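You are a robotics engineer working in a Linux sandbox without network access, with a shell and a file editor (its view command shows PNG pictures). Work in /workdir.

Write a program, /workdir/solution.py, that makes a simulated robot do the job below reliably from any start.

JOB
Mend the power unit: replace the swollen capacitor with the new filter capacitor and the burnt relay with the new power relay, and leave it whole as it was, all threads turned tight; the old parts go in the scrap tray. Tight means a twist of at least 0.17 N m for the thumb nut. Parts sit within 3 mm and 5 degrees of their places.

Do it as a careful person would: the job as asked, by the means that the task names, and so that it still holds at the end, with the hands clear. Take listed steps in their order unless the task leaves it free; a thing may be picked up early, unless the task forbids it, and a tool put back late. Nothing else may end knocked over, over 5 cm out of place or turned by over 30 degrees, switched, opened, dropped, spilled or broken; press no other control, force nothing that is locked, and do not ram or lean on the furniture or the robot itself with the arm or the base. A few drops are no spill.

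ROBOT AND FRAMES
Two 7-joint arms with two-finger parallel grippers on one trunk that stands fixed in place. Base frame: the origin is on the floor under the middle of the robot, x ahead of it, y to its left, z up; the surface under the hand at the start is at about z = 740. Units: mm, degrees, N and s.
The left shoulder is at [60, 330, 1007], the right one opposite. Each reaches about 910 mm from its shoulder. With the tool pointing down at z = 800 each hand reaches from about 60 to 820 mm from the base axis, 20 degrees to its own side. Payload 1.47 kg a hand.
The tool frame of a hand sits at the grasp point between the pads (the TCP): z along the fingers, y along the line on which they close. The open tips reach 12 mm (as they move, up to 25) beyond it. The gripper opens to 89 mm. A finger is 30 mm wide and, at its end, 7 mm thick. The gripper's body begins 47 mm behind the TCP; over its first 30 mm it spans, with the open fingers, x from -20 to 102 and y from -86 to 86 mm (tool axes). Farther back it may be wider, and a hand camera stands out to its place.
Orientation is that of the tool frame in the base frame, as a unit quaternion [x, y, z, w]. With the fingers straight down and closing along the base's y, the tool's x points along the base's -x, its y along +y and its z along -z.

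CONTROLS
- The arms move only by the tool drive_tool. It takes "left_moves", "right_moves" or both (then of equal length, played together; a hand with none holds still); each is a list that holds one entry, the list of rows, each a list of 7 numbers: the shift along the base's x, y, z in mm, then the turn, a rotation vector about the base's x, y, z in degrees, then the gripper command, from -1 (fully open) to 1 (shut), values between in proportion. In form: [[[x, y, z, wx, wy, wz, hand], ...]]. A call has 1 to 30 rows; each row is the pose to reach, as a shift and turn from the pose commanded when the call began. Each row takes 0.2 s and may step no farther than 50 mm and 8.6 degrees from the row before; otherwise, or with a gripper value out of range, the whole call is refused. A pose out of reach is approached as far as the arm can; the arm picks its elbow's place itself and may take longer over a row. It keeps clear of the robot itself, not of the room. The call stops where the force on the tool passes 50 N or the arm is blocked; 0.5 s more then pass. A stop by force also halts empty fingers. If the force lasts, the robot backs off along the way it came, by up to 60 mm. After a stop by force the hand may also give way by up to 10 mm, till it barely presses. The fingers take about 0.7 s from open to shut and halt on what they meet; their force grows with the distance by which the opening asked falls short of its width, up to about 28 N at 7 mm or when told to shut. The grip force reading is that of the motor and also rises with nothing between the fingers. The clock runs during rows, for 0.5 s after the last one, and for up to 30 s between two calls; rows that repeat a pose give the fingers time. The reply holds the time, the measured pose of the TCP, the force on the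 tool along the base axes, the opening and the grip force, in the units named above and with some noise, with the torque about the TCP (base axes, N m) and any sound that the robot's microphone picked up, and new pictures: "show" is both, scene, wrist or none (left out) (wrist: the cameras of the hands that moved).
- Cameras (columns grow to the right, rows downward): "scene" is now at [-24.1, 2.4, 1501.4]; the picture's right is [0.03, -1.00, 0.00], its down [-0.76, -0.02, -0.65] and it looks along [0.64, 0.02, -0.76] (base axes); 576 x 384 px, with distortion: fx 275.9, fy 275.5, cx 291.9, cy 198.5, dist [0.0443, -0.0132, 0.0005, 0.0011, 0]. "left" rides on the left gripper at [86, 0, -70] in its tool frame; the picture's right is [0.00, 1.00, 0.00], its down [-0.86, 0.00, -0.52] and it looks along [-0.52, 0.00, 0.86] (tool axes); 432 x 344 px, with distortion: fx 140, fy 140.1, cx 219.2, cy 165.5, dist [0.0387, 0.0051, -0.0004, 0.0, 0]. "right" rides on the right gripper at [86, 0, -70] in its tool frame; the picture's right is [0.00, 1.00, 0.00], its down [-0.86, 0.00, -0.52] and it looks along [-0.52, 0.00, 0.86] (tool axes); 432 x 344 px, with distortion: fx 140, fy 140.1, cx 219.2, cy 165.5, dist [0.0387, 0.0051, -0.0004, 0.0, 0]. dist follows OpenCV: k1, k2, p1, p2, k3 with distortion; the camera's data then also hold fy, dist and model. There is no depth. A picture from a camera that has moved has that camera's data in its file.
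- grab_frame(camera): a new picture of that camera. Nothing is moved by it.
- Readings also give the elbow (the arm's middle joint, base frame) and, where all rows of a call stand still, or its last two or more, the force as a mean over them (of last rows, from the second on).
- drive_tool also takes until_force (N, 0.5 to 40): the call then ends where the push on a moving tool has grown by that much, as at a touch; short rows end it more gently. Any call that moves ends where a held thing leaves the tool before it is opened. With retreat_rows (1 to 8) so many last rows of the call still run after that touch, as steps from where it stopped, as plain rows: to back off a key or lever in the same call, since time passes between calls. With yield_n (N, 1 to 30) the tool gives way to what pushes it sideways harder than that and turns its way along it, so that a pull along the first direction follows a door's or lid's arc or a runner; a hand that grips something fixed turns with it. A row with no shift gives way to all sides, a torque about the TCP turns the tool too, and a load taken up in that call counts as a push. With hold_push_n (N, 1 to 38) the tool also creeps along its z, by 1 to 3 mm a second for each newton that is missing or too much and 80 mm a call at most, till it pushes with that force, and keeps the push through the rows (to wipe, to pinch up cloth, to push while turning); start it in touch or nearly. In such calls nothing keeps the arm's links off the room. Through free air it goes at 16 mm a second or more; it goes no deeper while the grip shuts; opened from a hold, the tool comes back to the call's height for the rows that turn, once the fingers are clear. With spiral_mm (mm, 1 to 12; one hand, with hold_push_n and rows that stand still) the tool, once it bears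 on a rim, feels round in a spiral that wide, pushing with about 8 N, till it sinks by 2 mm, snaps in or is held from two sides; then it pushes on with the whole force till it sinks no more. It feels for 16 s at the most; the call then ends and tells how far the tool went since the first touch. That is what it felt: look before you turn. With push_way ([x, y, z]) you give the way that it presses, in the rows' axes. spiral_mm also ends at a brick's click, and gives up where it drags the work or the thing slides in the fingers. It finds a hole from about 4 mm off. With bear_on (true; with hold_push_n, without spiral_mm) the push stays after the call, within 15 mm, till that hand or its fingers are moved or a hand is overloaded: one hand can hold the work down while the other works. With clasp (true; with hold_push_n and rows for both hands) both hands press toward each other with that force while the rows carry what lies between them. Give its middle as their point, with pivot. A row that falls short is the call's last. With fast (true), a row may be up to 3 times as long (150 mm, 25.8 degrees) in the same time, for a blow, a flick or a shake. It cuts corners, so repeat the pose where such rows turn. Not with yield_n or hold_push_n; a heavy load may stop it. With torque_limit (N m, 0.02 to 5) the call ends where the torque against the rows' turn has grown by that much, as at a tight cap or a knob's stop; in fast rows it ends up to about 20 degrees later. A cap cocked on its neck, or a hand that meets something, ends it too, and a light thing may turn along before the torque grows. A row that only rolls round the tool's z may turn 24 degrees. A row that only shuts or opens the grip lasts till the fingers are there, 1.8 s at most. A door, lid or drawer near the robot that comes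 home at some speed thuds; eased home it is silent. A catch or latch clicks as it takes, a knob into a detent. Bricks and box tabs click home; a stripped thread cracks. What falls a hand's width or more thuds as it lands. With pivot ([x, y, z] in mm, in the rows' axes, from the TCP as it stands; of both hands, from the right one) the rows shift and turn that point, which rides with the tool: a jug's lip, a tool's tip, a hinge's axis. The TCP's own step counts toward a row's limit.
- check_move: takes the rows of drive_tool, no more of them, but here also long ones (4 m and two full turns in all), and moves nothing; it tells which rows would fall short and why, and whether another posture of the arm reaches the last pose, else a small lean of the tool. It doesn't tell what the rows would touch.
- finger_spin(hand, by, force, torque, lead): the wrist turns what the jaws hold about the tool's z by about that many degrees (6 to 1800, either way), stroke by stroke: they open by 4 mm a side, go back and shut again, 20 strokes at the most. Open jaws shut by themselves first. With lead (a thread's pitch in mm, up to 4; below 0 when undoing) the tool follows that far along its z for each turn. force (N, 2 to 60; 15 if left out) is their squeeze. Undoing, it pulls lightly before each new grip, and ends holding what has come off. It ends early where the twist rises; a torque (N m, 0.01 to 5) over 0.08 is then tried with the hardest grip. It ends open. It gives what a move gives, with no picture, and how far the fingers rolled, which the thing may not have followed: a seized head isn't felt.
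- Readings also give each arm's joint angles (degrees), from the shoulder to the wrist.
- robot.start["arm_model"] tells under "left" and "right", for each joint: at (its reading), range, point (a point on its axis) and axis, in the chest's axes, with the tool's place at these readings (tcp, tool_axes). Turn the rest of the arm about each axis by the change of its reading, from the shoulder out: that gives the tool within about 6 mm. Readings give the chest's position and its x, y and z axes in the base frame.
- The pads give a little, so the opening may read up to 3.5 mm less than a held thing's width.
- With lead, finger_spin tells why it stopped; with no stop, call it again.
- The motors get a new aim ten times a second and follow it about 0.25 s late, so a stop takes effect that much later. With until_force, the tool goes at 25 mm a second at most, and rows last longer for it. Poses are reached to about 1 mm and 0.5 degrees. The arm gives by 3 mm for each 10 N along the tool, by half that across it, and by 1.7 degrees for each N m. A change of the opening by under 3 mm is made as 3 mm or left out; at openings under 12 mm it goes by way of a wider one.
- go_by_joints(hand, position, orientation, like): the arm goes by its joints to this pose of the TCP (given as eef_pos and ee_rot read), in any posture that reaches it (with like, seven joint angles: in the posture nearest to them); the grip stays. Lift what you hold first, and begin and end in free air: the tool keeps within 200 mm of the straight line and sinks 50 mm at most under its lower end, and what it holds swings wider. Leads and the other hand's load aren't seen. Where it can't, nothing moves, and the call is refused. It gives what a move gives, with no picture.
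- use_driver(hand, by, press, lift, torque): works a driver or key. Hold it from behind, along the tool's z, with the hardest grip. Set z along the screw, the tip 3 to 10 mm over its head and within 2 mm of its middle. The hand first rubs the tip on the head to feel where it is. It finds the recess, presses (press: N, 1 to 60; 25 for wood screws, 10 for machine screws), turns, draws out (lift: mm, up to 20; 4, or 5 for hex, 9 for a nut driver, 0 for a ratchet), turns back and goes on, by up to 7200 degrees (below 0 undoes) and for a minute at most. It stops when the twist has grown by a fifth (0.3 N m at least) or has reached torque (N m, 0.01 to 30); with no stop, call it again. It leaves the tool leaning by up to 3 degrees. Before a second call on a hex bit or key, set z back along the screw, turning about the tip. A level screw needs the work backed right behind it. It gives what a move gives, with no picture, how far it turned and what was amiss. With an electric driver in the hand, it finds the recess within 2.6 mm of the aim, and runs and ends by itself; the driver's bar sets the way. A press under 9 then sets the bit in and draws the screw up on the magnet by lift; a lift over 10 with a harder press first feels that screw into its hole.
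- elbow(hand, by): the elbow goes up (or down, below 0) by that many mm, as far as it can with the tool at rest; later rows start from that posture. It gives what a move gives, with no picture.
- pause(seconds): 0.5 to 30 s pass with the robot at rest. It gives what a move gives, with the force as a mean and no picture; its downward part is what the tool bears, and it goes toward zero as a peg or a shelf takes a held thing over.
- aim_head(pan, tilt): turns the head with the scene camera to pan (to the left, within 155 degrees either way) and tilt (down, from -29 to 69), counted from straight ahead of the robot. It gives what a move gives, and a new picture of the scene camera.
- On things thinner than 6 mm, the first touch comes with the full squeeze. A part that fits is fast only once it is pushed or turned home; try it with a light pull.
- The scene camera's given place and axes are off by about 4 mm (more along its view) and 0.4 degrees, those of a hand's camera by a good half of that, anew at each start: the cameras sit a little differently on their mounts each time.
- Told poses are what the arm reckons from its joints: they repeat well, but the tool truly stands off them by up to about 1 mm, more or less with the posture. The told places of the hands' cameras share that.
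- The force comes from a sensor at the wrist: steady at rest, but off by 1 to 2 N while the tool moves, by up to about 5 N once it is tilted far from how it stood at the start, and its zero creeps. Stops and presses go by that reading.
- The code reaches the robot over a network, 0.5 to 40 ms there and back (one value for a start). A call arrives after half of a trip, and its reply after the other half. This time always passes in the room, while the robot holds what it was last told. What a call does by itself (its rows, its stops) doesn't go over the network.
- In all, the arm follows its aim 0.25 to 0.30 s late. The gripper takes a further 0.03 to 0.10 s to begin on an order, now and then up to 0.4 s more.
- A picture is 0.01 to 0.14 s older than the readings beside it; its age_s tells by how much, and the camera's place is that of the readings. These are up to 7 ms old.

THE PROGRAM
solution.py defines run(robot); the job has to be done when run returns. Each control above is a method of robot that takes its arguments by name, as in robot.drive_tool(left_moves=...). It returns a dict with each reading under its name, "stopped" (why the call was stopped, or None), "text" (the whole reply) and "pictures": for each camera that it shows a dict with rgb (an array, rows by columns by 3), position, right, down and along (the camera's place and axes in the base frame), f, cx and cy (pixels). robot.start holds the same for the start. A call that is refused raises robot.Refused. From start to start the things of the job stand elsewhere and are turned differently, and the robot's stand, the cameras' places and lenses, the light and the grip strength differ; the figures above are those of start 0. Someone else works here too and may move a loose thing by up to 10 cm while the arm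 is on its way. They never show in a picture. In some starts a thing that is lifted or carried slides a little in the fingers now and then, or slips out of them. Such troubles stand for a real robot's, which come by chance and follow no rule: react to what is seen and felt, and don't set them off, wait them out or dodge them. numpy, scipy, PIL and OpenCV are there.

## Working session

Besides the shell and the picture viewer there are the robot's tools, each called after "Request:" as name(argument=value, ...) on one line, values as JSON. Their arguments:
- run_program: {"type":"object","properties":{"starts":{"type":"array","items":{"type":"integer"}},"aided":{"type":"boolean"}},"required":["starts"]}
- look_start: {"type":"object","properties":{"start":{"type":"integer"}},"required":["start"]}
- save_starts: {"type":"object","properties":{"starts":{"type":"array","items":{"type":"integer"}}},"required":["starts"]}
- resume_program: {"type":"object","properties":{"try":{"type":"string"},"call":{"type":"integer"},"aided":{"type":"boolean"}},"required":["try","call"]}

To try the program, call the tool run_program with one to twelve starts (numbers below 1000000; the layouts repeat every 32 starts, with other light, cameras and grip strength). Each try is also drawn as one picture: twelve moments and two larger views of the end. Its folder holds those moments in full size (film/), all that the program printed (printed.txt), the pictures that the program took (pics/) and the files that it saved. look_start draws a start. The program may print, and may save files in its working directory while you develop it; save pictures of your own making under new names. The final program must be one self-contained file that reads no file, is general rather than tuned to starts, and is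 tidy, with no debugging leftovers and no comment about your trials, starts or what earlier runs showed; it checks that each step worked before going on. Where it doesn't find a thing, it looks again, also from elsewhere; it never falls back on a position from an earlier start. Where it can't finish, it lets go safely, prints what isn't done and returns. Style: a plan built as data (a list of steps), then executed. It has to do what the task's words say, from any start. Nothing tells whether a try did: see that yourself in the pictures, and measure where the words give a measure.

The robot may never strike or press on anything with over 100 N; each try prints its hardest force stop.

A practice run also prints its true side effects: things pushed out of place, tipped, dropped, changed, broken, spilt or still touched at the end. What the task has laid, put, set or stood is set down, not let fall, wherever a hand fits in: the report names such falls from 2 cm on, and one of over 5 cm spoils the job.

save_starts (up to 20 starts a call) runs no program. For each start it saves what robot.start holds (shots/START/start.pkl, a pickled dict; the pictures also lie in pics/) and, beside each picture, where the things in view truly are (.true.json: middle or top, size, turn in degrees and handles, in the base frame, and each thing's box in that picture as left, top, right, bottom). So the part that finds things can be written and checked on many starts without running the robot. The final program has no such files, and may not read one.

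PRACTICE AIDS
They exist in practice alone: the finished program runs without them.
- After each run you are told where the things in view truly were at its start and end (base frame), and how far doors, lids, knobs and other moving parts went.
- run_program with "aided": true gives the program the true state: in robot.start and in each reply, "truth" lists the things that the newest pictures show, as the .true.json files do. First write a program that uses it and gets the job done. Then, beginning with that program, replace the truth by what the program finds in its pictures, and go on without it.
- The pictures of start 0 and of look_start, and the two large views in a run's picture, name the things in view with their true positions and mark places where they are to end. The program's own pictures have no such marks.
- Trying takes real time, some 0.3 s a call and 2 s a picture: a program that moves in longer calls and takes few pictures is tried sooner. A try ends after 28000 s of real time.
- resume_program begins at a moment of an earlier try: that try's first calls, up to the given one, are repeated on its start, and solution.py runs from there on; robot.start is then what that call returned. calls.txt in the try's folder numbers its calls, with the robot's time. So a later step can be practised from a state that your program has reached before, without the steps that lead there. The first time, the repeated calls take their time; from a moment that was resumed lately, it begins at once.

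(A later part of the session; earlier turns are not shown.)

```bash
cd /workdir; cat dev/src/40_rig.py
```

```text
# ---------------------------------------------------------------- knowing where things are

ON_THE_LEVEL = (3, 3, 0.6, 0.3, 0.3, 5)
ASKEW = (3, 3, 3, 7, 7, 3)
FOUND = 0.75


class Rig:
    """The robot, and what it knows of the things on the table."""

    def __init__(self, robot):
        self.robot, self.reply = robot, robot.start
        self.left, self.right = Arm(self, "left"), Arm(self, "right")
        self.random = np.random.default_rng(0)
        self.table, self.overview, self.taken, self.scrap = None, [], [], np.zeros((0, 3))
        self.unit = unit = Thing("power unit", UNIT, "yellow", 40, UNIT.solids + FITTINGS)
        self.tray = Thing("scrap tray", TRAY, "red", 100, yaws=range(0, 180, 15))
        self.poster = Thing("poster", POSTER, "not table", 100, yaws=range(-40, 41, 10))
        capacitor = dict(extent=(30, 30, 36), unit=unit, home=shift(31, 0, 37), depth=22, pins=PINS, is_round=True)
        relay = dict(extent=(26, 26, 30), unit=unit, home=shift(-31, 0, 37), depth=22, pins=PINS)
        self.pieces = {piece.name: piece for piece in (
            Piece("thumb nut", NUT, "brass", (22, 22, 13), unit, shift(z=83), True, 11, is_round=True),
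            Piece("guard", GUARD, "grey", (116, 56, 56), unit, shift(z=BASE_TOP), True, 24),
            Piece("swollen capacitor", OLD_CAPACITOR, "brown", fitted=True, **capacitor),
            Piece("burnt relay", OLD_RELAY, "brown", fitted=True, **relay),
            Piece("filter capacitor", CAPACITOR, "blue", fitted=False, **capacitor),
            Piece("power relay", RELAY, "orange", fitted=False, **relay))}
        self.things = [unit, self.tray, self.poster, *self.pieces.values()]

    def call(self, name, **arguments):
        self.reply = getattr(self.robot, name)(**arguments)
        return self.reply["stopped"]

    def check_holds(self):
        for arm in (self.left, self.right):
            piece = arm.held
            if piece and not arm.grips(piece):
                piece.recalled, piece.fell = piece.pose, True
                piece.seen, piece.holder, arm.held = None, None, None
                raise Slipped(f"the {piece.name} slipped out of the {arm.side} hand")

    def room(self):
        """Boxes for the wall on the table's left, the bench on its right and the poster at its back."""
        (front, _), (right, left) = self.table
        poster = self.poster.boxes() or [box(LEVEL, (front + 380, front + 700), (right, left), (0, 1010))]
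        return poster + [box(LEVEL, (-1000, 1500), (left + 40, left + 500), (0, 2200)),
                         box(LEVEL, (front - 220, 1500), (right - 1000, right - 50), (0, 855))]

    def obstacles(self, but=None, floor=CLUTTER):
        """Boxes for the table, with so much clutter on it, and for all that stands there."""
        return [box(LEVEL, *self.table, (TABLE - 40, TABLE + floor))] + [
            each for thing in self.things if thing is not but and not thing.holder for each in thing.boxes()]

    def _settle(self, thing, pose, views, rough=True):
        """Fit a level thing to the views from a rough or a nearly right pose. Gives the pose and a score of up to 2."""
        frame = inv(thing.pose if thing is self.unit and thing.pose is not None else pose)
        others = [each for other in self.things if other is not thing for each in other.boxes(frame)]
        shape = thing.shape + Shape([], [], [], others)
        if rough:
            pose = seek(shape, pose, views, ON_THE_LEVEL, rounds=6)[0]
        if thing.shape is CAPACITOR:
            rolled = pose @ np.array([turn(z=angle) for angle in range(0, 360, 8)])
            rolled = rolled[likeness(shape, rolled, views).argmax()]
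            shape, pose = thing.shape + Shape([], [], [], others).placed(inv(rolled) @ pose), rolled
        pose, share = snap(shape, pose, views, ON_THE_LEVEL)
        sunk = TABLE - 0.5 - carry(pose, shape.edges[:, 0])[:, 2].min()
        return pose, share + likeness(shape, pose, views)[0] - 0.08 * max(sunk, 0) * isinstance(thing, Piece)

    def _masked(self, views, things, above=0.0):
        """The views without what these things hide, as far as they stand out over that level."""
        hulls = [corners(each) for thing in things for each in thing.boxes()]
        return [view.without([hull for hull in hulls if hull[:, 2].max() > above + 1
                              and (carry(inv(view.pose), hull)[:, 2] > 15).all()]) for view in views]

    def _surfaces(self, thing):
        """Where a thing may rest: ranges of x and y, and a level."""
        x, y = self.table
        yield (self.unit.middle[0] + 80, x[1]) if thing is self.poster else x, y, TABLE
        if thing.fell:
            is_scrap = thing.pins and not thing.is_new
            for support in [self.unit, self.pieces["guard"]] + [self.tray] * (not is_scrap):
                if support is not thing and support.pose is not None:
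                    x, y, z = corners(support.boxes()[0]).T
                    yield (x.min(), x.max()), (y.min(), y.max()), z.max()

    def spot(self, thing, views, near=None):
        """Look for a thing in these views, everywhere or near a point. Tells whether it is there."""
        is_piece, tries = isinstance(thing, Piece), []
        others = [other for other in self.things if other is not thing]
        views = self._masked(views, [other for other in others if other.holder])
        rivals = [other for other in others if not other.fitted or thing is not self.unit]
        rests = thing.rests if thing.fell or (is_piece and thing.pins) else thing.rests[:1]
        for x, y, level in self._surfaces(thing):
            if near is not None:
                x, y = (np.clip((at - 135, at + 135), *ends) for at, ends in zip(near, (x, y)))
            unhidden = self._masked(views, rivals, level)
            for rest in rests:
                count = 6 if len(rests) == 1 else 2 if abs(rest[2, 2]) > 0.7 else 4
                tries += search(thing, rest, count, unhidden, x, y, level)
        if thing.fell:
            tries += [raised(thing.place, by) for by in (0, 6)]
        fits = [self._settle(thing, pose, views) for pose in tries]
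        if len(rests) > 1:
            best = sorted(fits, key=lambda fit: -fit[1])[:5]
            fits += [self._settle(thing, trace(thing.shape, pose, views, (3, 3, 2, 0, 0, 15)), views, False)
                     for pose, _ in best]
        if thing.pose is not None:
            thing.recalled = thing.pose
            last = thing.pose if is_piece else flat(*thing.pose[:2, 3], yaw=heading(thing.pose[:3, 0]))
            fits += [self._settle(thing, shift(x, y) @ last, views, False) for x, y in circle(2, 5)]
            fits += [self._settle(thing, pose, views) for pose in thing.look_alikes(last)]
            fits += [self._settle(thing, trace(thing.shape, last, views, (5, 5, 0, 0, 0, 3)), views, False)]
        pose, score = max(fits, key=lambda fit: fit[1], default=(None, 0.0))
        if score <= FOUND:
            thing.seen = None
            return False
        if thing is self.pieces["guard"] and pose[:3, 0] @ thing.recalled[:3, 0] < 0:
            pose = pose @ turn(z=180)
        thing.seen = pose
        if thing.fell and pose[2, 2] > 0.95 and np.linalg.norm((pose - thing.place)[:3, 3] * (1, 1, 0.4)) < 6:
            thing.fitted = True
        return True

    def refine_by_sockets(self, view):
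        """Correct the unit's place by its empty sockets alone."""
        views = self._masked([view], [piece for piece in self.pieces.values() if piece.holder or piece.fitted])
        pose, share = snap(SOCKETS + Shape([], [], [], UNIT.solids), self.unit.pose, views, (1.5, 1.5, 0, 0, 0, 0))
        if share > 0.6:
            self.unit.seen = pose

    def regrip(self, arm, view):
        """Measure how the piece sits in the hand, where it may have slid."""
        piece = arm.held
        piece.grip = inv(arm.pose) @ self.held_pose(piece, view)

    def held_pose(self, piece, *views):
        """The pose of a held piece, which may have slid or tipped. Views from the other hand come second."""
        across = 0.4 if len(views) == 1 else 1.5
        return trace(piece.shape, piece.pose, views, (5, across, 5, 0.6, 7, 0.6), piece.holder.pose)

    def on_table(self, x, y, z=0.0):
        """The point that lies so far from the middle of the table's front edge."""
        (front, _), sides = self.table
        return np.array([front + x, np.mean(sides) + y, TABLE + z])

    def inland(self, points):
        """How far these points are from the nearest edge of the table."""
        low, high = np.array(self.table).T
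        return np.minimum(points[..., :2] - low, high - points[..., :2]).min(-1)

    def home(self, arm):
        """The pose in which a hand is out of the way and overlooks the table."""
        return over(*self.on_table(0, 200 if arm is self.left else -330, 320))

    def park(self, arm):
        if not arm.held and arm.width < OPEN - 3:
            arm.open()
        if not arm.parked:
            arm.travel(self.home(arm))

    def overviews(self):
        """Views of the whole table: first from where the hands park, then from elsewhere."""
        for arm in (self.right, self.left):
            self.park(arm)
        self.overview = [self.left.look(), self.right.look()]
        yield self.overview
        for forward, outward, yaw in ((150, -120, 0), (200, 0, 50), (280, -100, -50), (-60, -100, 0)):
            for arm, side in ((self.left, 1), (self.right, -1)):
                pose = shift(forward, side * outward, -20) @ self.home(arm) @ turn(z=side * yaw)
                if arm.hand_gap([pose], self.room()) > 15 and arm.reaches(pose):
                    arm.travel(pose)
                    yield [arm.look()]
                    self.park(arm)

    def look_at(self, arm, point, distance, yaws=range(0, 360, 45)):
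        """Go and take a picture of a point from close by. Gives the view, or None if the hand can't get there."""
        boxes, poses = self.room() + self.obstacles(), []
        for lean in (0, LEAN):
            above = shift(*point) @ turn(y=-lean) @ shift(z=distance)
            poses += sorted((above @ over(0, 0, 0, yaw) @ shift(x=back) for back in (0, 50) for yaw in yaws),
                            key=lambda pose: np.linalg.norm(rotvec(pose @ inv(arm.aim))) + 2 * apart(pose, above))
        self.park(arm.other)
        for pose in poses:
            if arm.hand_gap([pose], boxes) > 12 and arm.reaches(pose):
                if not arm.held:
                    arm.open()
                arm.travel(pose)
                return arm.look()
        return None

    def _close_views(self, x, y):
        """Views of a spot on the table from opposite sides."""
        for yaws in ((0, 45, -45), (180, 135, -135), (90, -90)):
            arms = (self.left, self.right) if y > self.unit.middle[1] - 150 else (self.right, self.left)
            view = next(filter(None, (self.look_at(arm, (x, y, TABLE), 180, yaws) for arm in arms)), None)
            if view:
                yield [view]

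    def find(self, thing):
        """Make sure that the thing's place is known. Look where it last was, then everywhere, then round the unit."""
        if thing is not self.unit:
            self.find(self.unit)
        if thing.pose is not None:
            return
        searches = [self.overviews()]
        if thing is not self.unit and thing.recalled is not None:
            searches = [self._close_views(*thing.recalled[:2, 3]), *searches, self._close_views(*self.unit.middle[:2])]
        if not any(self.spot(thing, views) for views in itertools.chain(*searches)):
            raise Failed(f"the {thing.name} is nowhere to be seen")

    def measure(self, thing, view):
        """Measure a thing's pose in a close view. Tells how far off it was."""
        before = thing.middle
        if not self.spot(thing, [view], before):
            raise Slipped(f"the {thing.name} isn't where it was")
        off = float(np.linalg.norm(thing.middle - before))
        if isinstance(thing, Piece) and (thing.is_new or thing.fell) and not thing.fitted:
            thing.close_views = thing.close_views[-1:] * (off < 15) + [view]
            thing.seen = trace(thing.shape, thing.seen, thing.close_views, ASKEW)
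        return off

    def inspect(self, arm, thing, distance=125.0):
        """Go and measure a thing from close by. Gives the view, or None if the hand can't get there."""
        self.find(thing)
        view = self.look_at(arm, thing.middle, distance)
        if view:
            self.measure(thing, view)
        return view

    def free_poses(self, piece, wish, yaws):
        """Poses in which the piece would rest on bare table with room round it, the most wished for first."""
        (front, back), (right, left) = self.table
        points, found = grid((front + 10, back), (right + 10, left - 10), TABLE, 5), []
        bare = np.max([view.shows("table", points) for view in self.overview], 0) > 0.1
        bare &= distance_to(self.obstacles(piece, floor=-30) + self.room() + self.taken, points + 8 * UP) > 8
        middle, half = piece.bounds[0]
        for rank, yaw in enumerate(yaws):
            pose, footprint = piece.resting(0, 0, TABLE, yaw), np.zeros((45, 45), np.uint8)
            outline = corners(Box(pose @ middle, np.maximum(half + 14, 40)))[:, 1::-1] / 5 + 22
            cv2.fillConvexPoly(footprint, cv2.convexHull(outline.round().astype(np.int32)), 1)
            roomy = cv2.erode(bare.astype(np.uint8), footprint, borderType=cv2.BORDER_CONSTANT, borderValue=0)
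            spare = 5 * cv2.distanceTransform(roomy, cv2.DIST_L2, 3)[::3, ::3]
            found += [(np.linalg.norm(spot - wish) + 15 * rank - 6 * min(extra, 30), shift(*spot) @ pose)
                      for spot, extra in zip(points[::3, ::3, :2][spare > 0], spare[spare > 0])]
        return [pose for _, pose in sorted(found, key=lambda each: each[0])]
```

```bash
cd /workdir; cat dev/src/50_skills.py
```

```text
# ---------------------------------------------------------------- picking up and setting down

STAND_OFF = 55.0
HOVER = TABLE + 160.0


def withdraw(arm):
    """Let go of anything that isn't properly held, and back away from the work."""
    if arm.held:
        return arm.move(arm.above(arm.aim), step=8)
    if arm.command > 0.9:
        arm.open(min(arm.width + 16, OPEN))
    near = arm.hand_gap([arm.aim], arm.rig.obstacles()) < 25 or apart(arm.aim, arm.other.aim) < 120
    back = arm.aim @ shift(z=-50 * near)
    return arm.move(back, raised(back, max(HOVER - back[2, 3], 0)), step=15)


def onward(piece):
    """The tool pose over the piece's place to which it is carried for use, as a list."""
    return [raised(piece.place, 60) @ piece.head_grasp()]


def choose_grasp(rig, arm, piece, purpose):
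    """The handiest grasp that has room and is in reach: its tool pose, opening and purpose; or None."""
    boxes, found = rig.room() + rig.obstacles(piece, floor=0), []

    def cost(grasp):
        return grasp[0] + 0.05 * np.linalg.norm(rotvec(grasp[1] @ inv(FINGERS_DOWN)))

    for _, tool in sorted(piece.grasps(purpose), key=cost):
        way = [tool @ shift(z=-back) for back in (STAND_OFF, STAND_OFF / 2, 0)]
        opening = next((piece.width + play for play in (24, 18, 12)
                        if arm.hand_gap(way, boxes, piece.width + play) > 1), None)
        if opening:
            found.append((tool, opening, purpose) if arm.reaches(*way, width=opening) else None)
            goes_on = purpose == "use" and piece.is_round and not piece.pins
            if len(found) > 25 or found[-1] and (not goes_on or arm.reaches(*way, *onward(piece))):
                break
    return found[-1] or next(filter(None, found), None) if found else None


def pick_up(rig, arm, piece, purposes):
    """Lift a loose piece, whose pose is known, for the first of these purposes for which the hand can get at it."""
    for _ in range(7):
        grasp = next(filter(None, (choose_grasp(rig, arm, piece, purpose) for purpose in purposes)), None)
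        if piece.fitted or not grasp:
            return
        tool, opening, purpose = grasp
        ready = tool @ shift(z=-STAND_OFF)
        if apart(ready, arm.aim) < 8 and np.linalg.norm(rotvec(ready @ inv(arm.aim))) < 10:
            break
        arm.open(opening)
        arm.travel(ready, [tool], onward(piece) * (not piece.pins))
        rig.measure(piece, arm.look())
    else:
        raise Slipped(f"the {piece.name} can't be made out well enough")
    arm.go(ready)
    short = arm.feel(tool)
    if short > 0.7 * piece.span(piece.top):
        raise Slipped(f"the {arm.side} hand met something on its way to the {piece.name}")
    arm.shut()
    if not arm.grips(piece):
        raise Slipped(f"the {arm.side} hand missed the {piece.name}")
    arm.hold(piece, purpose=purpose if short < 7 else "move")  # A shallow hold will only do for laying it better.
    arm.go(arm.above(arm.aim), step=8)
    if piece.is_new:
        rig.regrip(arm, arm.look())


def drag_clear(rig, piece):
    """Draw a piece away from what hems it in, with the shut fingers of either hand on its top."""
    middle, half = piece.middle, piece.span(piece.top) / 2
    top = middle + UP * (half + piece.pins * (piece.top[2] < -0.5) + tip_reach(0))
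    boxes = rig.room() + rig.obstacles(piece, floor=0)
    walls = [each for each in boxes if corners(each)[:, 2].max() > middle[2] - half + 6]

    def room(bearing):
        spots = middle + np.outer((8, 20, 35), turn(z=bearing)[:3, 0])
        return np.minimum(distance_to(walls, spots), rig.inland(spots)).sum()

    for bearing in sorted(range(0, 360, 15), key=room, reverse=True)[:5]:
        for arm, lean, ahead, yaw in itertools.product((rig.left, rig.right), (0, LEAN), (-8, 0, 5), (0, 180, 90, -90)):
            way = turn(z=bearing)[:3, 0]
            start = shift(*top + ahead * way) @ turn(y=-lean) @ over(0, 0, 0, bearing + yaw)
            poses = [raised(start, 40), start, shift(*36 * way) @ start]
            if arm.hand_gap(poses, boxes, 0) > 1 and arm.reaches(*poses, width=0):
                rig.park(arm.other)
                arm.shut()
                arm.travel(poses[0], poses[1:])
                if arm.feel(raised(start, -10), force=2, step=3):
                    arm.move(shift(*36 * way) @ arm.aim, step=3, hold_push_n=2, push_way=[0, 0, -1])
                return arm.go(raised(arm.aim, 40), step=8)
    raise Slipped(f"neither hand can get at the {piece.name}")


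def set_down(rig, arm, pose):
    """Lower the held piece to this pose till it rests, let go and lift the hand."""
    piece = arm.held
    tool = pose @ inv(piece.grip)
    arm.travel(arm.above(tool), [tool])
    if not 2 < arm.feel(raised(tool, -16), force=3, step=3) < 27:
        rig.taken.append(box(pose, (-10, 10), (-10, 10), (-20, 20)))
        arm.go(arm.above(arm.aim), step=8)
        rig.regrip(arm, arm.look())
        raise Slipped(f"the {piece.name} didn't come to rest where it should")
    arm.move(arm.pose)
    arm.open(piece.width + 16)
    arm.go(raised(arm.aim, 70), step=15)


def lay_aside(rig, arm, wish=(100, 50), yaw=0, turns=(0, 30, -30, 60, -60, 90, -90, 120, -120, 150, -150, 180)):
    """Set the held piece down on bare table near the wished spot, at this yaw or else one of these turns off it.

    At yaw 0 it is as on the unit or, if it lies, has the end by which it is taken next toward the robot.
    """
    piece = arm.held
    boxes = rig.room() + rig.obstacles(floor=-7 if piece.purpose == "tip" else -2)
    ahead = (1, 0, 0) if abs(piece.up[2]) > 0.5 else UP if piece.pins else -UP
    ahead = heading(piece.resting(0, 0, 0, 0)[:3, :3] @ ahead)
    poses = rig.free_poses(piece, rig.on_table(*wish)[:2], [yaw + each - ahead for each in turns])
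    for is_open_to, choice in ((arm.leads_through, poses[:90:2]), (arm.reaches, poses[:600:3] + poses[600::23])):
        for pose in choice:
            way = [raised(pose, up) @ inv(piece.grip) for up in (70, 0)]
            if arm.hand_gap(way, boxes, piece.width + 16) > 1 and is_open_to(*way):
                return set_down(rig, arm, pose)
    raise Failed(f"there is no free spot for the {piece.name}")


def approach(rig, arm, thing, tool_for, height):
    """Bring a hand over its place at a thing, and measure the thing and the hand's load from there. Gives the view."""
    rig.park(arm.other)
    for _ in range(4):
        rig.find(thing)
        tool = tool_for()
        swings = [shift(*tool[:3, 3]) @ turn(z=yaw) @ shift(*-tool[:3, 3]) @ tool for yaw in (-15, 15)]
        arm.travel(arm.above(raised(tool, height)), [tool], swings)
        view = arm.look()
        if arm.held:
            rig.regrip(arm, view)
        if rig.measure(thing, view) < 10:
            return view
    raise Slipped(f"the {thing.name} can't be made out well enough")


def take_out(rig, arm, piece):
    """Grip a piece that sits on the unit, spin it loose if it is the nut, and draw it straight up."""
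    def tool():
        return piece.place @ piece.head_grasp()

    arm.open()
    approach(rig, arm, rig.unit, tool, 55)
    arm.open(piece.width + 20)
    arm.go(raised(tool(), piece.depth + 12))
    if arm.feel(tool()) > 3:
        raise Slipped(f"the {arm.side} hand met something on its way to the {piece.name}")
    arm.shut()
    if not arm.grips(piece):
        piece.seen, piece.fitted = None, not piece.fell
        raise Slipped(f"the {arm.side} hand missed the {piece.name}")
    if piece.name == "thumb nut" and not any("come off" in arm.spin(by=-1800, lead=-0.5) for _ in range(8)):
        raise Slipped("the thumb nut doesn't come off")
    arm.hold(piece, arm.pose @ inv(piece.head_grasp()))
    arm.go(raised(arm.aim, 14), step=3)
    arm.go(arm.above(arm.aim), step=8)


def fetch(rig, arm, piece):
    """Get a piece into this hand for use. If the hand can't take it as it lies, lay it better first."""
    for yaw in (0, 0, 90, -90, 180, 0):
        rig.find(piece)
        for hand, purposes in ((arm, ("use", "tip", "move")), (arm.other, ("tip", "move"))):
            if not (piece.holder or piece.fitted) and rig.inspect(hand, piece):
                pick_up(rig, hand, piece, purposes)
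        if piece.fitted:
            return take_out(rig, rig.right if piece.pins else rig.left, piece)
        if not piece.holder:
            drag_clear(rig, piece)
        elif piece.purpose == "use":
            return None
        else:
            lay_aside(rig, piece.holder, (100, 50 if arm is rig.left else -250), yaw)
    raise Slipped(f"the {piece.name} won't come to lie well")


# ---------------------------------------------------------------- from hand to hand

def taking_pose(part, pose):
    """The right hand's pose for taking the offered part by its head, as deep as the left hand allows; or None."""
    left = part.holder
    theirs, ours = hand_balls(part.width), np.vstack([hand_balls(part.width + play) for play in (0, 10, 22)])
    for depth in np.arange(21.0, 9.0, -0.5):
        tool = pose @ part.head_grasp(depth)
        between = np.linalg.norm(carry(tool, ours[:, :3])[:, None] - carry(left.pose, theirs[:, :3]), axis=-1)
        if (between - ours[:, 3:] - theirs[:, 3]).min() > 2:
            return tool
    return None


def offer(rig, part, angles, preferred=()):
    """Hold the part low with its head toward the right hand, which must be able to take it at any of these angles."""
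    left, right = rig.left, rig.right
    level = turn(x=180) @ aligning(-part.grip[:3, 2], (1, 0, 0))
    level = shift(*-carry(level @ part.grip, part.bounds[0].pose[:3, 3])) @ level
    choice = itertools.product((55, 75, 100, 130, 170), (120, 100), (-30, 30, -90, 90), (90, 70, 110, 50), (35, 20))
    tools = [shift(*rig.on_table(x, y, z)) @ turn(z=bearing) @ turn(y=dip) @ level for z, x, y, bearing, dip in choice]
    for tool in [*preferred, *tools]:
        ways = [[tool @ part.grip @ turn(z=angle) @ part.head_grasp(depth) for depth in (-15, 21)] for angle in angles]
        if (right.hand_gap(sum(ways, []), rig.obstacles(floor=0), part.width + 22) > 8
                and left.fits([tool, tool @ shift(z=-50)], 8, floor=LOW_CLUTTER)
                and all(right.reaches(*way, width=part.width + 22) for way in ways)):
            if tool is not left.aim:
                rig.park(right)
                left.travel(tool, [tool @ shift(z=-50)])
            return right.open(part.width + 22)
    raise Slipped(f"there is no room to pass the {part.name} from hand to hand")


def read_key(rig, part, views):
    """Turn the held part's frame so that its key mark is at -y. Tells whether the last view shows that mark."""
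    pose = rig.held_pose(part, *views) if len(views) > 1 else part.pose
    angle = (read_stripe if part.is_round else read_label)(views[-1], pose)
    if angle is not None and part.is_round:
        fine, _ = snap(part.shape, pose @ turn(z=angle), views[-1:], (0.3, 0.3, 0.1, 0.1, 0.1, 5), pose)
        angle = rotvec(inv(pose) @ fine)[2]
    if angle is not None:
        part.grip = part.grip @ turn(z=angle)
    return angle is not None


def find_key(rig, part):
    """Look at the offered part from here and there till its key mark shows. Gives the last view of each hand."""
    views = [rig.left.look()]
    rig.regrip(rig.left, views[0])
    if part.is_round:
        angles = (60, -60, 120, -120, 180, 0, 90, -90, 150, -150, 30, -30)
        viewpoints = [over(0, 0, part.length + 40, 90 + angle) for angle in angles]
    else:
        viewpoints = [turn(z=angle) @ part.head_grasp(depth) for depth in (-15, -35) for angle in (0, 90, -90, 180)]
    viewpoints = (part.pose @ each for each in viewpoints if rig.right.fits([part.pose @ each], 8))
    while not read_key(rig, part, views):
        viewpoint = next(viewpoints, None)
        if viewpoint is None:
            part.purpose = "move"
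            raise Slipped(f"the {part.name}'s key mark can't be made out")
        rig.right.travel(viewpoint)
        views[1:] = [rig.right.look()]
    return views


def hand_over(rig, part):
    """The right hand takes the part from the left one by its head, with the key mark under one finger."""
    left, right = rig.left, rig.right
    offer(rig, part, (0, 90, 180, 270))
    views = find_key(rig, part)
    offer(rig, part, (0,), preferred=[left.aim])
    if apart(views[0].tool, left.pose) > 3:
        views = [left.look()]
    right.travel(part.pose @ part.head_grasp(-15), [part.pose @ part.head_grasp(21)], onward(part))
    if apart(views[-1].tool, right.pose) > 3:
        views[1:] = [right.look()]
    pose = rig.held_pose(part, *views)
    tool = taking_pose(part, pose)
    if tool is None:
        withdraw(right)
        rig.park(right)
        lay_aside(rig, left)
        raise Slipped(f"too little of the {part.name} stands out of the left hand")
    right.go(shift(*26 * pose[:3, 2]) @ tool)
    if right.feel(tool) > 3:
        raise Slipped(f"the right hand met something on its way to the {part.name}")
    right.shut()
    if not right.grips(part):
        raise Slipped(f"the right hand missed the {part.name}")
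    left.open(part.width + 22)
    right.hold(part, pose)
    left.go(left.aim @ shift(z=-50))
    rig.park(left)


# ---------------------------------------------------------------- fitting pieces to the unit

LIGHT_PUSH = dict(hold_push_n=4, push_way=[0, 0, -1])


class Seating:
    """Feeling a held piece into its place. Offsets are (x, y, yaw) from that place; heights are over the seat."""

    def __init__(self, rig, piece):
        arm = piece.holder
        self.arm, self.piece = arm, piece
        view = approach(rig, arm, rig.unit, lambda: self.tool(0), 35 if piece.pins else 20)
        if piece.pins:
            rig.refine_by_sockets(view)
        if self.height > 45:
            arm.go(self.tool(self.height))
            arm.go(self.tool(25), step=10)
            rig.regrip(arm, arm.look())
        self.zero, self.slack, self.clear, self.offset = arm.steady_force(), arm.torque, 17.0, (0, 0, 0)

    def tool(self, height, offset=(0, 0, 0)):
        x, y, yaw = offset
        return self.piece.place @ flat(x, y, height, yaw) @ inv(self.piece.grip)

    @property
    def height(self):
        return (self.piece.pose - self.piece.place)[2, 3]

    @property
    def yaw(self):
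        return rotvec(inv(self.piece.place) @ self.piece.pose)[2]

    def turned(self, by):
        """The tool's aim, turned about the piece's upright axis."""
        axis = shift(*self.piece.pose[:3, 3])
        return axis @ turn(z=by) @ inv(axis) @ self.arm.aim

    def touch(self, offset):
        """Come down at this offset till the piece bears on something with a light push. Gives its height."""
        lifted = raised(self.arm.aim, max(self.clear - self.height, 0))
        self.arm.move(lifted, self.tool(self.clear, offset), step=8)
        if not self.arm.feel(self.tool(-4, offset), force=3, step=2) or self.height > 15:
            raise Slipped(f"the {self.piece.name} didn't meet the unit where it should")
        if not self.piece.pins:
            self.arm.move(self.arm.aim, hold=5, **LIGHT_PUSH)
        self.clear = max(self.height + 4, 11)
        return self.height

    def sweep(self, yaw):
        """Turn the piece toward this yaw under a light push. Gives the yaw at which it catches, or None."""
        turns = np.linspace(0, yaw - self.yaw, int(abs(yaw - self.yaw) / 1.25) + 2)[1:]
        stopped = self.arm.move(*map(self.turned, turns), torque_limit=0.06, **LIGHT_PUSH)
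        self.arm.rig.check_holds()
        return self.yaw if stopped else None

    def let_go(self):
        self.arm.move(self.arm.pose)
        self.arm.open(self.piece.width + 16)
        self.piece.fitted = True
        self.arm.go(at_height(self.arm.aim, HOVER), step=15)


def find_slots(seating):
    """Turn a part to and fro on its socket, here and there, till its pins are caught from both sides."""
    swing = 20 if seating.piece.is_round else 6
    for x, y in ((0, 0), (2, 0), (-2, 0), (0, 1.6), (0, -1.6), (4, 0), (-4, 0)):
        seating.touch((x, y, swing / 2))
        low, high = seating.sweep(-swing), seating.sweep(swing)
        if low is None and high is not None:
            low = seating.sweep(-swing)
        if None not in (low, high) and high - low < 10:
            return seating.arm.move(seating.turned((low + high) / 2 - seating.yaw), hold=2)
    raise Slipped(f"the {seating.piece.name} found no way into its socket")


def plug(rig, part):
    """Feel the part's pins into the socket, push it home and try it with a light pull."""
    seating, arm = Seating(rig, part), part.holder
    part.purpose = "move"  # Should this fail, the part is laid down and taken afresh.
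    find_slots(seating)
    entered = seating.height
    for _ in range(24):
        force, twist = arm.force - seating.zero, (arm.torque - seating.slack)[2]
        if "snap" in str(rig.reply.get("heard")) or force[2] > 32:
            break
        arm.move(shift(*0.3 * force[:2], -1.5) @ seating.turned(10 * twist), hold=2)
    seated = seating.height
    arm.move(raised(arm.pose, 2.5), step=3, hold=3)
    if seated > entered - 4.5 or seating.height > seated + 2:
        raise Slipped(f"the {part.name} didn't snap home")
    seating.let_go()


def thread_on_stud(seating, step):
    """Touch the stud's top beside the piece's hole, then feel about till the piece sinks lower than that."""
    top = seating.touch((0, 5, 0))
    for x, y in sorted(grid((-3, 4), (-2, 3), 0, 1).reshape(-1, 3)[:, :2], key=lambda at: at @ (at * (1, 1.5))):
        if seating.touch((step * x, step * y, 0)) < top - 1:
            return step * x, step * y
    raise Slipped(f"the {seating.piece.name} found no way onto the stud")


def cover(rig, guard):
    """Feel the guard over the stud, then turn it a little till it drops over its pegs."""
    seating = Seating(rig, guard)
    x, y = thread_on_stud(seating, 1.6)
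    for yaw in (1.5, -1.5, 3, -3, 4.5, -4.5, None):
        if seating.height < 2:
            return seating.let_go()
        if yaw:
            seating.clear = seating.height + 2
            seating.touch((x, y, yaw))
    raise Slipped("the guard won't go down over its pegs")


# The nut is tight at 0.17 N m; this leaves a margin for the noise of the wrist's sensor.
FIRM_TWIST = 0.215


def bears_twist(arm, nut):
    """Turn the nut on slowly, and tell whether it comes to bear a firm twist.

    The turn is a long one, since the fingers slip from corner to corner of the nut before they bite.
    """
    start, slack = arm.aim, arm.torque[2]
    arm.shut()
    limit = max(FIRM_TWIST + slack - arm.torque[2], 0.05)
    stopped = arm.grips(nut) and arm.move(*[start @ turn(z=2.0 * row) for row in range(1, 25)], torque_limit=limit)
    arm.open(nut.width + 16)
    arm.go(start)
    return "torque grew" in str(stopped)


def tighten(arm, nut):
    """Run the nut down its thread, and make sure that it is down and tight."""
    if not any("twist" in arm.spin(by=1800, lead=1, torque=FIRM_TWIST) for _ in range(6)):
        raise Slipped("the thumb nut doesn't take its thread")
    if (arm.pose - nut.place @ nut.head_grasp())[2, 3] > 2:
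        raise Slipped("the thumb nut jams before it is down")
    arm.go(raised(arm.aim, 1))
    if not any(bears_twist(arm, nut) for _ in range(5)):
        raise Failed("the fingers slip on it before it is tight")
```

```bash
cd /workdir; cat dev/src/90_plan.py; cat dev/dbg.py dev/quick.py dev/build.sh dev/brief.sh
```

```text
# ---------------------------------------------------------------- the steps of the job

def survey(rig):
    """Find the table, then the unit and all that stands round it."""
    arms = (rig.left, rig.right)
    if not rig.table:
        rig.table = find_table([arm.view_of(rig.robot.start["pictures"][arm.side]) for arm in arms])
    for nudge in (shift(z=-40), shift(x=60), shift(x=-120)):
        if not rig.table:
            rig.right.go(nudge @ rig.right.aim)
            rig.table = find_table([arm.look() for arm in arms])
    if not rig.table:
        raise Failed("the table is nowhere to be seen")
    needed = [thing for thing in rig.things if not thing.fitted]
    for views in rig.overviews():
        for thing in needed:
            if thing.pose is None and (thing is rig.unit or rig.unit.pose is not None):
                rig.spot(thing, views)
        if all(thing.pose is not None for thing in needed if thing is not rig.poster):
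            return
    raise Failed("not to be seen: " + ", ".join(thing.name for thing in needed if thing.pose is None))


def take_off(rig, arm, piece):
    """Take the nut or the guard off the unit, and stand it on the table."""
    rig.find(piece)
    if piece.holder or distance_to(rig.unit.boxes(), corners(piece.boxes()[0])).min() < 15:
        fetch(rig, arm, piece)
        wish, turns = ((95, -45), (0, 180)) if piece.is_round else ((85, -150), (0, -45, -90, 45))
        lay_aside(rig, arm, wish, turns=turns)


def pull(rig, arm, part):
    """Pull an old part from its socket."""
    if part.fitted:
        take_out(rig, arm, part)


def tray_has_gained(rig, arm):
    """Look into the tray, and tell whether there is more scrap in it than at the last look."""
    view, points = rig.inspect(arm, rig.tray, 150), grid((-60, 61), (-45, 46), 18, 3)
    if not view:
        raise Slipped("the scrap tray is out of reach")
    scrap = points[view.shows("brown", carry(rig.tray.pose, points)) > 0.3]
    if len(scrap) < len(rig.scrap) + 30:
        return False
    rig.scrap = scrap
    return True


def spot_in_tray(rig, arm):
    """The pose in which the held part would rest in the tray, as far from other scrap as the hand has room."""
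    part, tray, boxes = arm.held, rig.tray.pose, rig.room() + rig.obstacles(floor=-5)
    spots = grid((-36, 37), (-18, 19), 0, 9).reshape(-1, 3)
    room = np.linalg.norm(spots[:, None, :2] - rig.scrap[:, :2], axis=-1)
    room = np.sort(np.c_[room, np.full((len(spots), 4), 45)], 1)[:, 3]
    along = wrap(heading(tray[:3, 0]) - heading(-arm.pose[:3, 0]), 180)
    for spot in spots[np.argsort(0.2 * np.linalg.norm(spots, axis=1) - room)]:
        for yaw in (along, wrap(along + 90, 180)):
            pose = part.resting(*carry(tray, spot)[:2], TABLE + TRAY_FLOOR, yaw)
            way = [raised(pose, up) @ inv(part.grip) for up in (70, 2)]
            if arm.hand_gap(way, boxes, part.width + 16) > 0 and arm.reaches(*way):
                return pose
    raise Slipped("there is no free spot in the scrap tray")


def discard(rig, arm, part):
    """Set an old part down on a free spot in the tray."""
    if part.pose is None and tray_has_gained(rig, arm):
        return
    fetch(rig, arm, part)
    approach(rig, arm, rig.tray, lambda: spot_in_tray(rig, arm) @ inv(part.grip), 30)
    set_down(rig, arm, spot_in_tray(rig, arm))
    part.seen = None
    if not tray_has_gained(rig, arm):
        raise Slipped(f"the {part.name} isn't in the scrap tray")


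def renew(rig, arm, part):
    """Plug a new part into its socket."""
    fetch(rig, arm.other, part)
    if part.holder is not arm:
        hand_over(rig, part)
    plug(rig, part)


def put_back(rig, arm, guard):
    """Put the guard back over the parts."""
    fetch(rig, arm, guard)
    cover(rig, guard)


def screw_on(rig, arm, nut):
    """Start the nut on its stud and turn it tight."""
    fetch(rig, arm, nut)
    nut.grip = nut.grip @ turn(z=heading(nut.grip[1, :3]) - 90)
    thread_on_stud(Seating(rig, nut), 2.2)
    centred = nut.pose @ nut.head_grasp()
    nut.holder, nut.fitted, arm.held = None, True, None
    if np.linalg.norm((centred - arm.pose)[:2, 3]) > 2:
        arm.open(nut.width + 10)
        arm.go(centred, step=5)
    tighten(arm, nut)
    arm.go(at_height(arm.aim, HOVER), step=15)


def stand_clear(rig):
    for arm in (rig.right, rig.left):
        rig.park(arm)


# The steps after a vital one can't be taken unless it has worked.
Step = namedtuple("Step", "what action hand piece vital", defaults=[None, None, True])
PLAN = [
    Step("find the unit, the tray and the new parts", survey),
    Step("take the thumb nut off", take_off, "left", "thumb nut"),
    Step("take the guard off", take_off, "left", "guard"),
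    Step("pull the swollen capacitor", pull, "right", "swollen capacitor"),
    Step("put the swollen capacitor in the scrap tray", discard, "right", "swollen capacitor", vital=False),
    Step("plug in the filter capacitor", renew, "right", "filter capacitor"),
    Step("pull the burnt relay", pull, "right", "burnt relay"),
    Step("put the burnt relay in the scrap tray", discard, "right", "burnt relay", vital=False),
    Step("plug in the power relay", renew, "right", "power relay"),
    Step("put the guard back", put_back, "left", "guard"),
    Step("screw the thumb nut tight", screw_on, "left", "thumb nut"),
    Step("take the hands clear", stand_clear),
]
ATTEMPTS = 6


def carry_out(rig, step):
    """Do a step. Each attempt goes on from what the one before has left."""
    arguments = (getattr(rig, step.hand), rig.pieces[step.piece]) if step.piece else ()
    rig.left.barred, rig.right.barred = [], []
    for _ in range(ATTEMPTS):
        try:
            return step.action(rig, *arguments)
        except Slipped as trouble:
            print(f"{step.what}: {trouble}")
            for arm in (rig.right, rig.left):
                withdraw(arm)
    raise Failed(f"{ATTEMPTS} attempts went wrong")


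def let_go_safely(rig):
    """Set down whatever the hands hold, on a free spot or else right where they are, and take them away."""
    for arm, last_resort in itertools.product((rig.right, rig.left), (False, False, True)):
        try:
            withdraw(arm)
            if arm.held and last_resort:
                arm.feel(at_height(arm.aim, TABLE), force=3)
                arm.open(arm.width + 16)
                withdraw(arm)
            elif arm.held:
                lay_aside(rig, arm)
            rig.park(arm)
        except (Slipped, Failed) as trouble:
            print(f"clearing the {arm.side} hand: {trouble}")


def run(robot):
    rig, undone = Rig(robot), list(PLAN)
    for step in PLAN:
        try:
            carry_out(rig, step)
            undone.remove(step)
        except Failed as trouble:
            print(f"Can't {step.what}: {trouble}.")
            if rig.table:
                let_go_safely(rig)
            if step.vital:
                break
    print("Not done: " + "; ".join(step.what for step in undone) if undone else "The power unit is mended.")


# ================= DEV LOGGING =================
import pickle, time, traceback, sys, builtins
_log = open("log.txt", "w", buffering=1)
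def print(*a, **k):
    builtins.print(*a, file=_log)
    if isinstance(a[0], str) and not a[0].startswith(("[", " ", "=")): builtins.print(*a)
np.set_printoptions(precision=1, suppress=True, linewidth=200)
_D = dict(n=0, calls=0, truth={}, fits=[])
_NAMES = {"guard": "vented guard"}
def _t(rig): return "[%d %.0fs]" % (_D["calls"], rig.reply["time_s"])
_call = Rig.call
def _call2(s, name, **kw):
    try: r = _call(s, name, **kw); _D["calls"] += 1
    except s.robot.Refused as e:
        print(_t(s), "REFUSED", name, e, getattr(s, kw.get("hand", "left")).joints, {k: np.array(v) for k, v in kw.items() if k != "hand"}); raise
    a = s.left if kw.get("hand") == "left" or "left_moves" in kw else s.right
    if "path" in _D and a.held: _D["path"].append(a.held.middle)
    ex = {k: v for k, v in s.reply.items() if 'joints allow' not in k and not k.startswith(('left_', 'right_', 'hardest', 'stops so', 'chest', 'head', 'time', 'text', 'pictures', 'truth', 'stopped', 'arm_model'))}
    if ex or (r and 'force on the tool changed' not in r and 'torque grew' not in r): print(_t(s), name, str(ex)[:150], str(r)[:110], 'z %.1f w %.1f' % (a.pose[2, 3], a.width))
    return r
Rig.call = _call2
def _slim(rig): return {k: v for k, v in rig.reply.items() if k not in ("pictures", "text")}
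def _state(rig):
    return dict(reply=_slim(rig), table=rig.table, scrap=rig.scrap, taken=[tuple(b) for b in rig.taken], calls=_D["calls"],
                things={t.name: (t.seen, t.fitted, t.holder and t.holder.side, getattr(t, "grip", None)) for t in rig.things},
                more={t.name: {k: getattr(t, k, None) for k in ("recalled", "fell", "purpose", "up")} for t in rig.things},
                arms={a.side: (a.aim, a.command, a.mounts) for a in (rig.left, rig.right)}, overview=[getattr(v, "raw", None) for v in rig.overview], n=_D["n"], start=_D["start"])
_wd = withdraw
def withdraw(arm):
    if arm.side == "right": pickle.dump(_state(arm.rig), open("trouble%03d.pkl" % _D["calls"], "wb"))
    _wd(arm)
def _look(s):
    s.rest(1)
    rep = s.rig.robot.grab_frame(camera=s.side); _D["calls"] += 1
    _D["truth"] = {t['name']: t for t in rep.get('truth', [])}; _D["n"] += 1
    n = len(s.mounts); v = s.view_of(rep["pictures"][s.side]); v.n = _D["n"]; v.raw = (rep["pictures"][s.side], v.tool, v.width, inv(v.tool) @ v.pose)
    if len(s.mounts) > n: print("   mount", s.side, (inv(NOMINAL_MOUNT) @ s.mounts[-1][0])[:3, 3], "%.2f" % s.mounts[-1][1])
    pickle.dump(dict(reply=_slim(s.rig), pic=rep["pictures"][s.side], truth=_D["truth"], tool=s.pose, w=s.width, side=s.side, mount=inv(v.tool) @ v.pose, table=s.rig.table, call=_D["calls"],
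                     state={t.name: (t.pose, t.fitted, t.holder and t.holder.side) for t in s.rig.things}, other=s.other.pose, full=dict(_state(s.rig), overview=None)), open("v%03d.pkl" % v.n, "wb"))
    return v
Arm.look = _look
def _err(thing, pose, axes=LEVEL):
    t = _D["truth"].get(_NAMES.get(thing.name, thing.name))
    if pose is None: return "none"
    c = carry(pose, (0, 0, (thing.length - thing.pins) / 2) if isinstance(thing, Piece) else (0, 0, 45 if 'unit' in thing.name else 11))
    lies = abs(pose[2, 2]) < 0.7
    yaw = heading(-pose[:3, 2]) if lies else heading(pose[:3, 0]) - 90 * ('tray' not in thing.name)
    out = "at %s yaw %.1f tilt %.0f" % (c, yaw, np.degrees(np.arccos(np.clip(pose[2, 2], -1, 1))))
    if t: out += " ERR %s yaw %.1f (tilt %s)" % ((c - t['centre']) @ axes[:3, :3], wrap(yaw - t['yaw']), t['tilt'])
    return out
_settle = Rig._settle
def _settle2(s, thing, pose, views, *a, **k):
    r = _settle(s, thing, pose, views, *a, **k); _D["fits"].append(round(float(r[1]), 2)); return r
Rig._settle = _settle2
_spot = Rig.spot
def _spot2(s, thing, views, *a, **k):
    _D["fits"] = []; t = time.process_time(); r = _spot(s, thing, views, *a, **k)
    print(_t(s), "v%d" % getattr(views[-1], 'n', 0), "spot", thing.name, _err(thing, thing.seen), sorted(_D["fits"])[::-1][:3], "%.1fs" % (time.process_time() - t))
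    pickle.dump((thing.name, thing.seen), open("f%03d_%s.pkl" % (getattr(views[-1], 'n', 0), thing.name[:7].replace(' ', '_')), "wb")); return r
Rig.spot = _spot2
_held = Rig.held_pose
def _held2(s, piece, *views):
    r = _held(s, piece, *views); ax = piece.holder.pose; view = views[-1]
    print(_t(s), "v%d" % view.n, "held", piece.name, "moved", (carry(r, piece.shape.middle) - carry(piece.pose, piece.shape.middle)) @ ax[:3, :3], rotvec(r @ inv(piece.pose)) @ ax[:3, :3], "ERR" + _err(piece, r, ax).partition("ERR")[2])
    pickle.dump((piece.name, r), open("f%03d_%s.pkl" % (view.n, piece.name[:7].replace(' ', '_')), "wb")); return r
Rig.held_pose = _held2
_rk = read_key
def read_key(rig, part, views):
    g = part.grip; r = _rk(rig, part, views); print("   key", r, "%.1f" % rotvec(inv(g) @ part.grip)[2]); return r
def _srep(s, what):
    p = inv(s.piece.place) @ s.piece.pose; t = [t for t in s.arm.rig.reply.get("truth", []) if t["name"] == _NAMES.get(s.piece.name, s.piece.name)]
    print("  ", _t(s.arm.rig), what, "xyh", p[:3, 3], "rot", rotvec(p), "F", s.arm.force - s.zero, "T", np.round(1000 * (s.arm.torque - s.slack)), t and (t[0]["centre"], t[0]["yaw"], t[0]["tilt"]))
_tc = Seating.touch
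def _tc2(s, o):
    r = _tc(s, o); _srep(s, "touch %s" % np.array(o, float)); return r
Seating.touch = _tc2
_sw = Seating.sweep
def _sw2(s, o):
    r = _sw(s, o); _srep(s, "sweep %s -> %s" % (o, r and round(r, 1))); return r
Seating.sweep = _sw2
_tn = Seating.turned
def _tn2(s, by):
    if sys._getframe(1).f_code.co_name == "plug": _srep(s, "push")
    return _tn(s, by)
Seating.turned = _tn2
_rs = Rig.refine_by_sockets
def _rs2(s, v):
    u = s.unit.pose; _rs(s, v); print("   sockets", (s.unit.pose - u)[:3, 3])
Rig.refine_by_sockets = _rs2
_lg = Seating.let_go
def _lg2(s):
    _srep(s, "let go"); _lg(s)
Seating.let_go = _lg2
_shut = Arm.shut
def _shut2(s):
    r = _shut(s); print(_t(s.rig), "shut", s.side, r, "grip", s._reading("gripper_force"), s.force); return r
Arm.shut = _shut2
_co = carry_out
def carry_out(rig, step):
    pickle.dump(_state(rig), open("step%02d.pkl" % PLAN.index(step), "wb"))
    t = time.time(); print("==", step.what, _t(rig)); _co(rig, step); print("   real %.0fs" % (time.time() - t))
_tv = Arm.travel
def _tv2(s, *a, **k):
    _D["path"] = []; c = _D["calls"]
    try: _tv(s, *a, **k)
    finally:
        P = np.array(_D.pop("path"))
        if len(P) and _D["calls"] - c > 1: print("   carried in", _D["calls"] - c, "calls: least x over edge %.0f, top %.0f" % (P[:, 0].min() - s.rig.table[0][0], P[:, 2].max() - TABLE))
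Arm.travel = _tv2
_pu = pick_up
def pick_up(rig, arm, piece, purposes):
    _pu(rig, arm, piece, purposes); print("   pick", arm.side, piece.holder and (piece.purpose, rotvec(inv(arm.aim) @ FINGERS_DOWN)))
_fl = Arm.feel
def _fl2(s, *a, **k):
    r = _fl(s, *a, **k)
    if sys._getframe(1).f_code.co_name != "touch" and r: print("   feel", sys._getframe(1).f_code.co_name, "short %.1f" % r)
    return r
Arm.feel = _fl2
_ms = Rig.measure
def _ms2(s, thing, view):
    r = _ms(s, thing, view)
    if getattr(thing, "close_views", None): print("   traced", _err(thing, thing.seen))
    return r
Rig.measure = _ms2
_mv = Arm.move
def _mv2(s, *g, **k):
    t0 = s.torque; r = _mv(s, *g, **k)
    if "torque_limit" in k and "hold_push_n" not in k: print("   tight test", r and r[:60], t0 * 1000, s.torque * 1000)
    return r
Arm.move = _mv2
_thg = tray_has_gained
def tray_has_gained(rig, arm):
    n = len(rig.scrap); r = _thg(rig, arm); print("   tray", n, len(rig.scrap), r); return r
_run = run
def run(robot):
    _D["start"] = {k: v for k, v in robot.start.items() if k != "pictures"}
    try: _run(robot)
    except Exception: print(traceback.format_exc())

_spin = Arm.spin
def _spin2(s, **o):
    if o["by"] < 0 and not _D.get("spun"):
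        _D["spun"] = 1; w = s.width; op = 1 - 2 * 34 / OPEN; k = s.side + "_moves"
        room = s.rig.reply[s.side + " joints allow a turn about the tool's z of"]; lo, hi = max(min(room) + 20, -156), min(max(room) - 20, 156)
        print("   room", room)
        def rows(a, b, z0, z1, g):
            n = int(np.ceil(abs(b - a) / 23.5)); return [(a + (b - a) * i / n, z0 + (z1 - z0) * i / n, g) for i in range(1, n + 1)] + [(b, z1, g)]
        def play(rs, a0, z0):
            r = s.rig.call("drive_tool", **{k: [[[0, 0, z - z0, 0, 0, float(wrap(-(a - a0))), g] for a, z, g in rs]]})
            if r: print("   quick stop", r)
        play([(0, 0, op)] + rows(0, hi, 0, 0, op), 0, 0); z = 0; n = int(1700 // (hi - lo))
        for i in range(n):
            dz = (hi - lo) / 360
            play([(hi, z, 1)] + rows(hi, lo, z, z + dz, 1), hi, z); z += dz
            play([(lo, z, op)] + rows(lo, hi if i < n - 1 else 0, z, z, op), lo, z)
        s.aim = s.pose; s.command = op
    return _spin(s, **o)
Arm.spin = _spin2
def tighten(arm, nut):
    arm.spin(by=150, lead=1)
#!/bin/bash
cd /workdir; cat dev/src/*.py "$@" > solution.py; python3 -c "import ast;ast.parse(open('solution.py').read())"
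#!/bin/bash
# one line per notable event
for r in /workdir/runs/$1*; do echo "#### ${r##*/} $(grep -c . $r/log.txt) | keyF $(grep -c 'key False' $r/log.txt) touches $(grep -c ' touch ' $r/log.txt) spots $(grep -c ' spot ' $r/log.txt) minscore $(grep ' spot ' $r/log.txt | grep -v poster | sed 's/.*\[\([0-9.]*\)[],].*/\1/' | sort -n | head -2 | tr '\n' ' ') | $(grep -o 'pick [a-z]* (.[a-z]*' $r/log.txt | sed "s/pick //; s/ ('/:/" | tr '\n' ' ')"
grep "REFUSED\|Trace\|Error\| none \|drive_tool\|go_by\|^[A-Za-z]" $r/log.txt | grep -v "'pop'\|'snap'\|is mended" | cut -c1-170; done
```

```bash
cd /workdir; cp -r dev/src dev/src_v8; cat dev/fake.py | head -70; cd dev; python3 kb.py; ls /workdir/runs | tail -20; du -sh /workdir/runs; df -h /workdir | tail -1
```

```text
from show import *
class FR:
    class Refused(Exception): pass
def rig_at(r,n,s):
    v,d=load(r,n); R=FR(); R.start=dict(start(s%32)); g=Rig(R); g.table=d['table']
    for t in g.things:
        pose,fitted,holder=d['state'][t.name]; t.seen=pose; t.fitted=fitted
        if holder: a=getattr(g,holder); t.holder=a; a.held=t; t.grip=inv(d['tool'] if holder==d['side'] else d['other'])@pose
    if 'reply' in d: g.reply=d['reply']; g.left.aim=g.left.pose; g.right.aim=g.right.pose
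    for a in (g.left,g.right): a.mounts=[(d['mount'],1)]*6
    return g,v,d
def why(arm,*poses,width=None):
    f=arm.chain.postures(poses[0],arm.joints); way=[p for a,b in zip(poses,poses[1:]) for p in poses_between(a,b,25,10)]
    P=arm.chain.follow(f,[poses[0]]+way); room=arm.rig.room(); hand=arm.balls(width)
    for q in P[::4]:
        m,r=arm.chain.balls(q,hand); r=r+arm.LINK_MARGIN*(np.arange(len(r))<10); G=np.array([(distance_to([b],m)-r).min(0) for b in room]); k=np.unravel_index(G.argmin(),G.shape)
        print(np.round(q[-1]),'play %.0f gap %.0f box %d ball %d'%(arm.chain.play(q).min(),G.min(),k[0],k[1]))
def restore(g,st):
    g.table=st['table']; g.scrap=st['scrap']; g.taken=[Box(*b) for b in st['taken']]
    for t in g.things:
        t.seen,t.fitted,h,t.grip=st['things'][t.name]
        if h: t.holder=getattr(g,h); t.holder.held=t
    for a in(g.left,g.right): a.aim,a.command,a.mounts=st['arms'][a.side]
def rig_from(r,name):
    st=pickle.load(open(f'{rundir(r)}/{name}.pkl','rb')); s=int(rundir(r).split('start')[-1]); R=FR(); R.start=dict(start(s%32)); g=Rig(R); g.reply=st['reply']; restore(g,st)
    g.overview=[load(r,n)[0] for n in st['overview']]; return g
33
029_start3
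030_start4
031_start10
031_start15
031_start9
032_start15
033_start112
033_start121
033_start123
034_start123
035_start123
036_start123
037_start227
037_start229
037_start235
037_start237
037_start242
037_start245
037_start246
037_start253
1.3G	/workdir/runs
/dev/vda        252G  2.8G   79G   4% /
```

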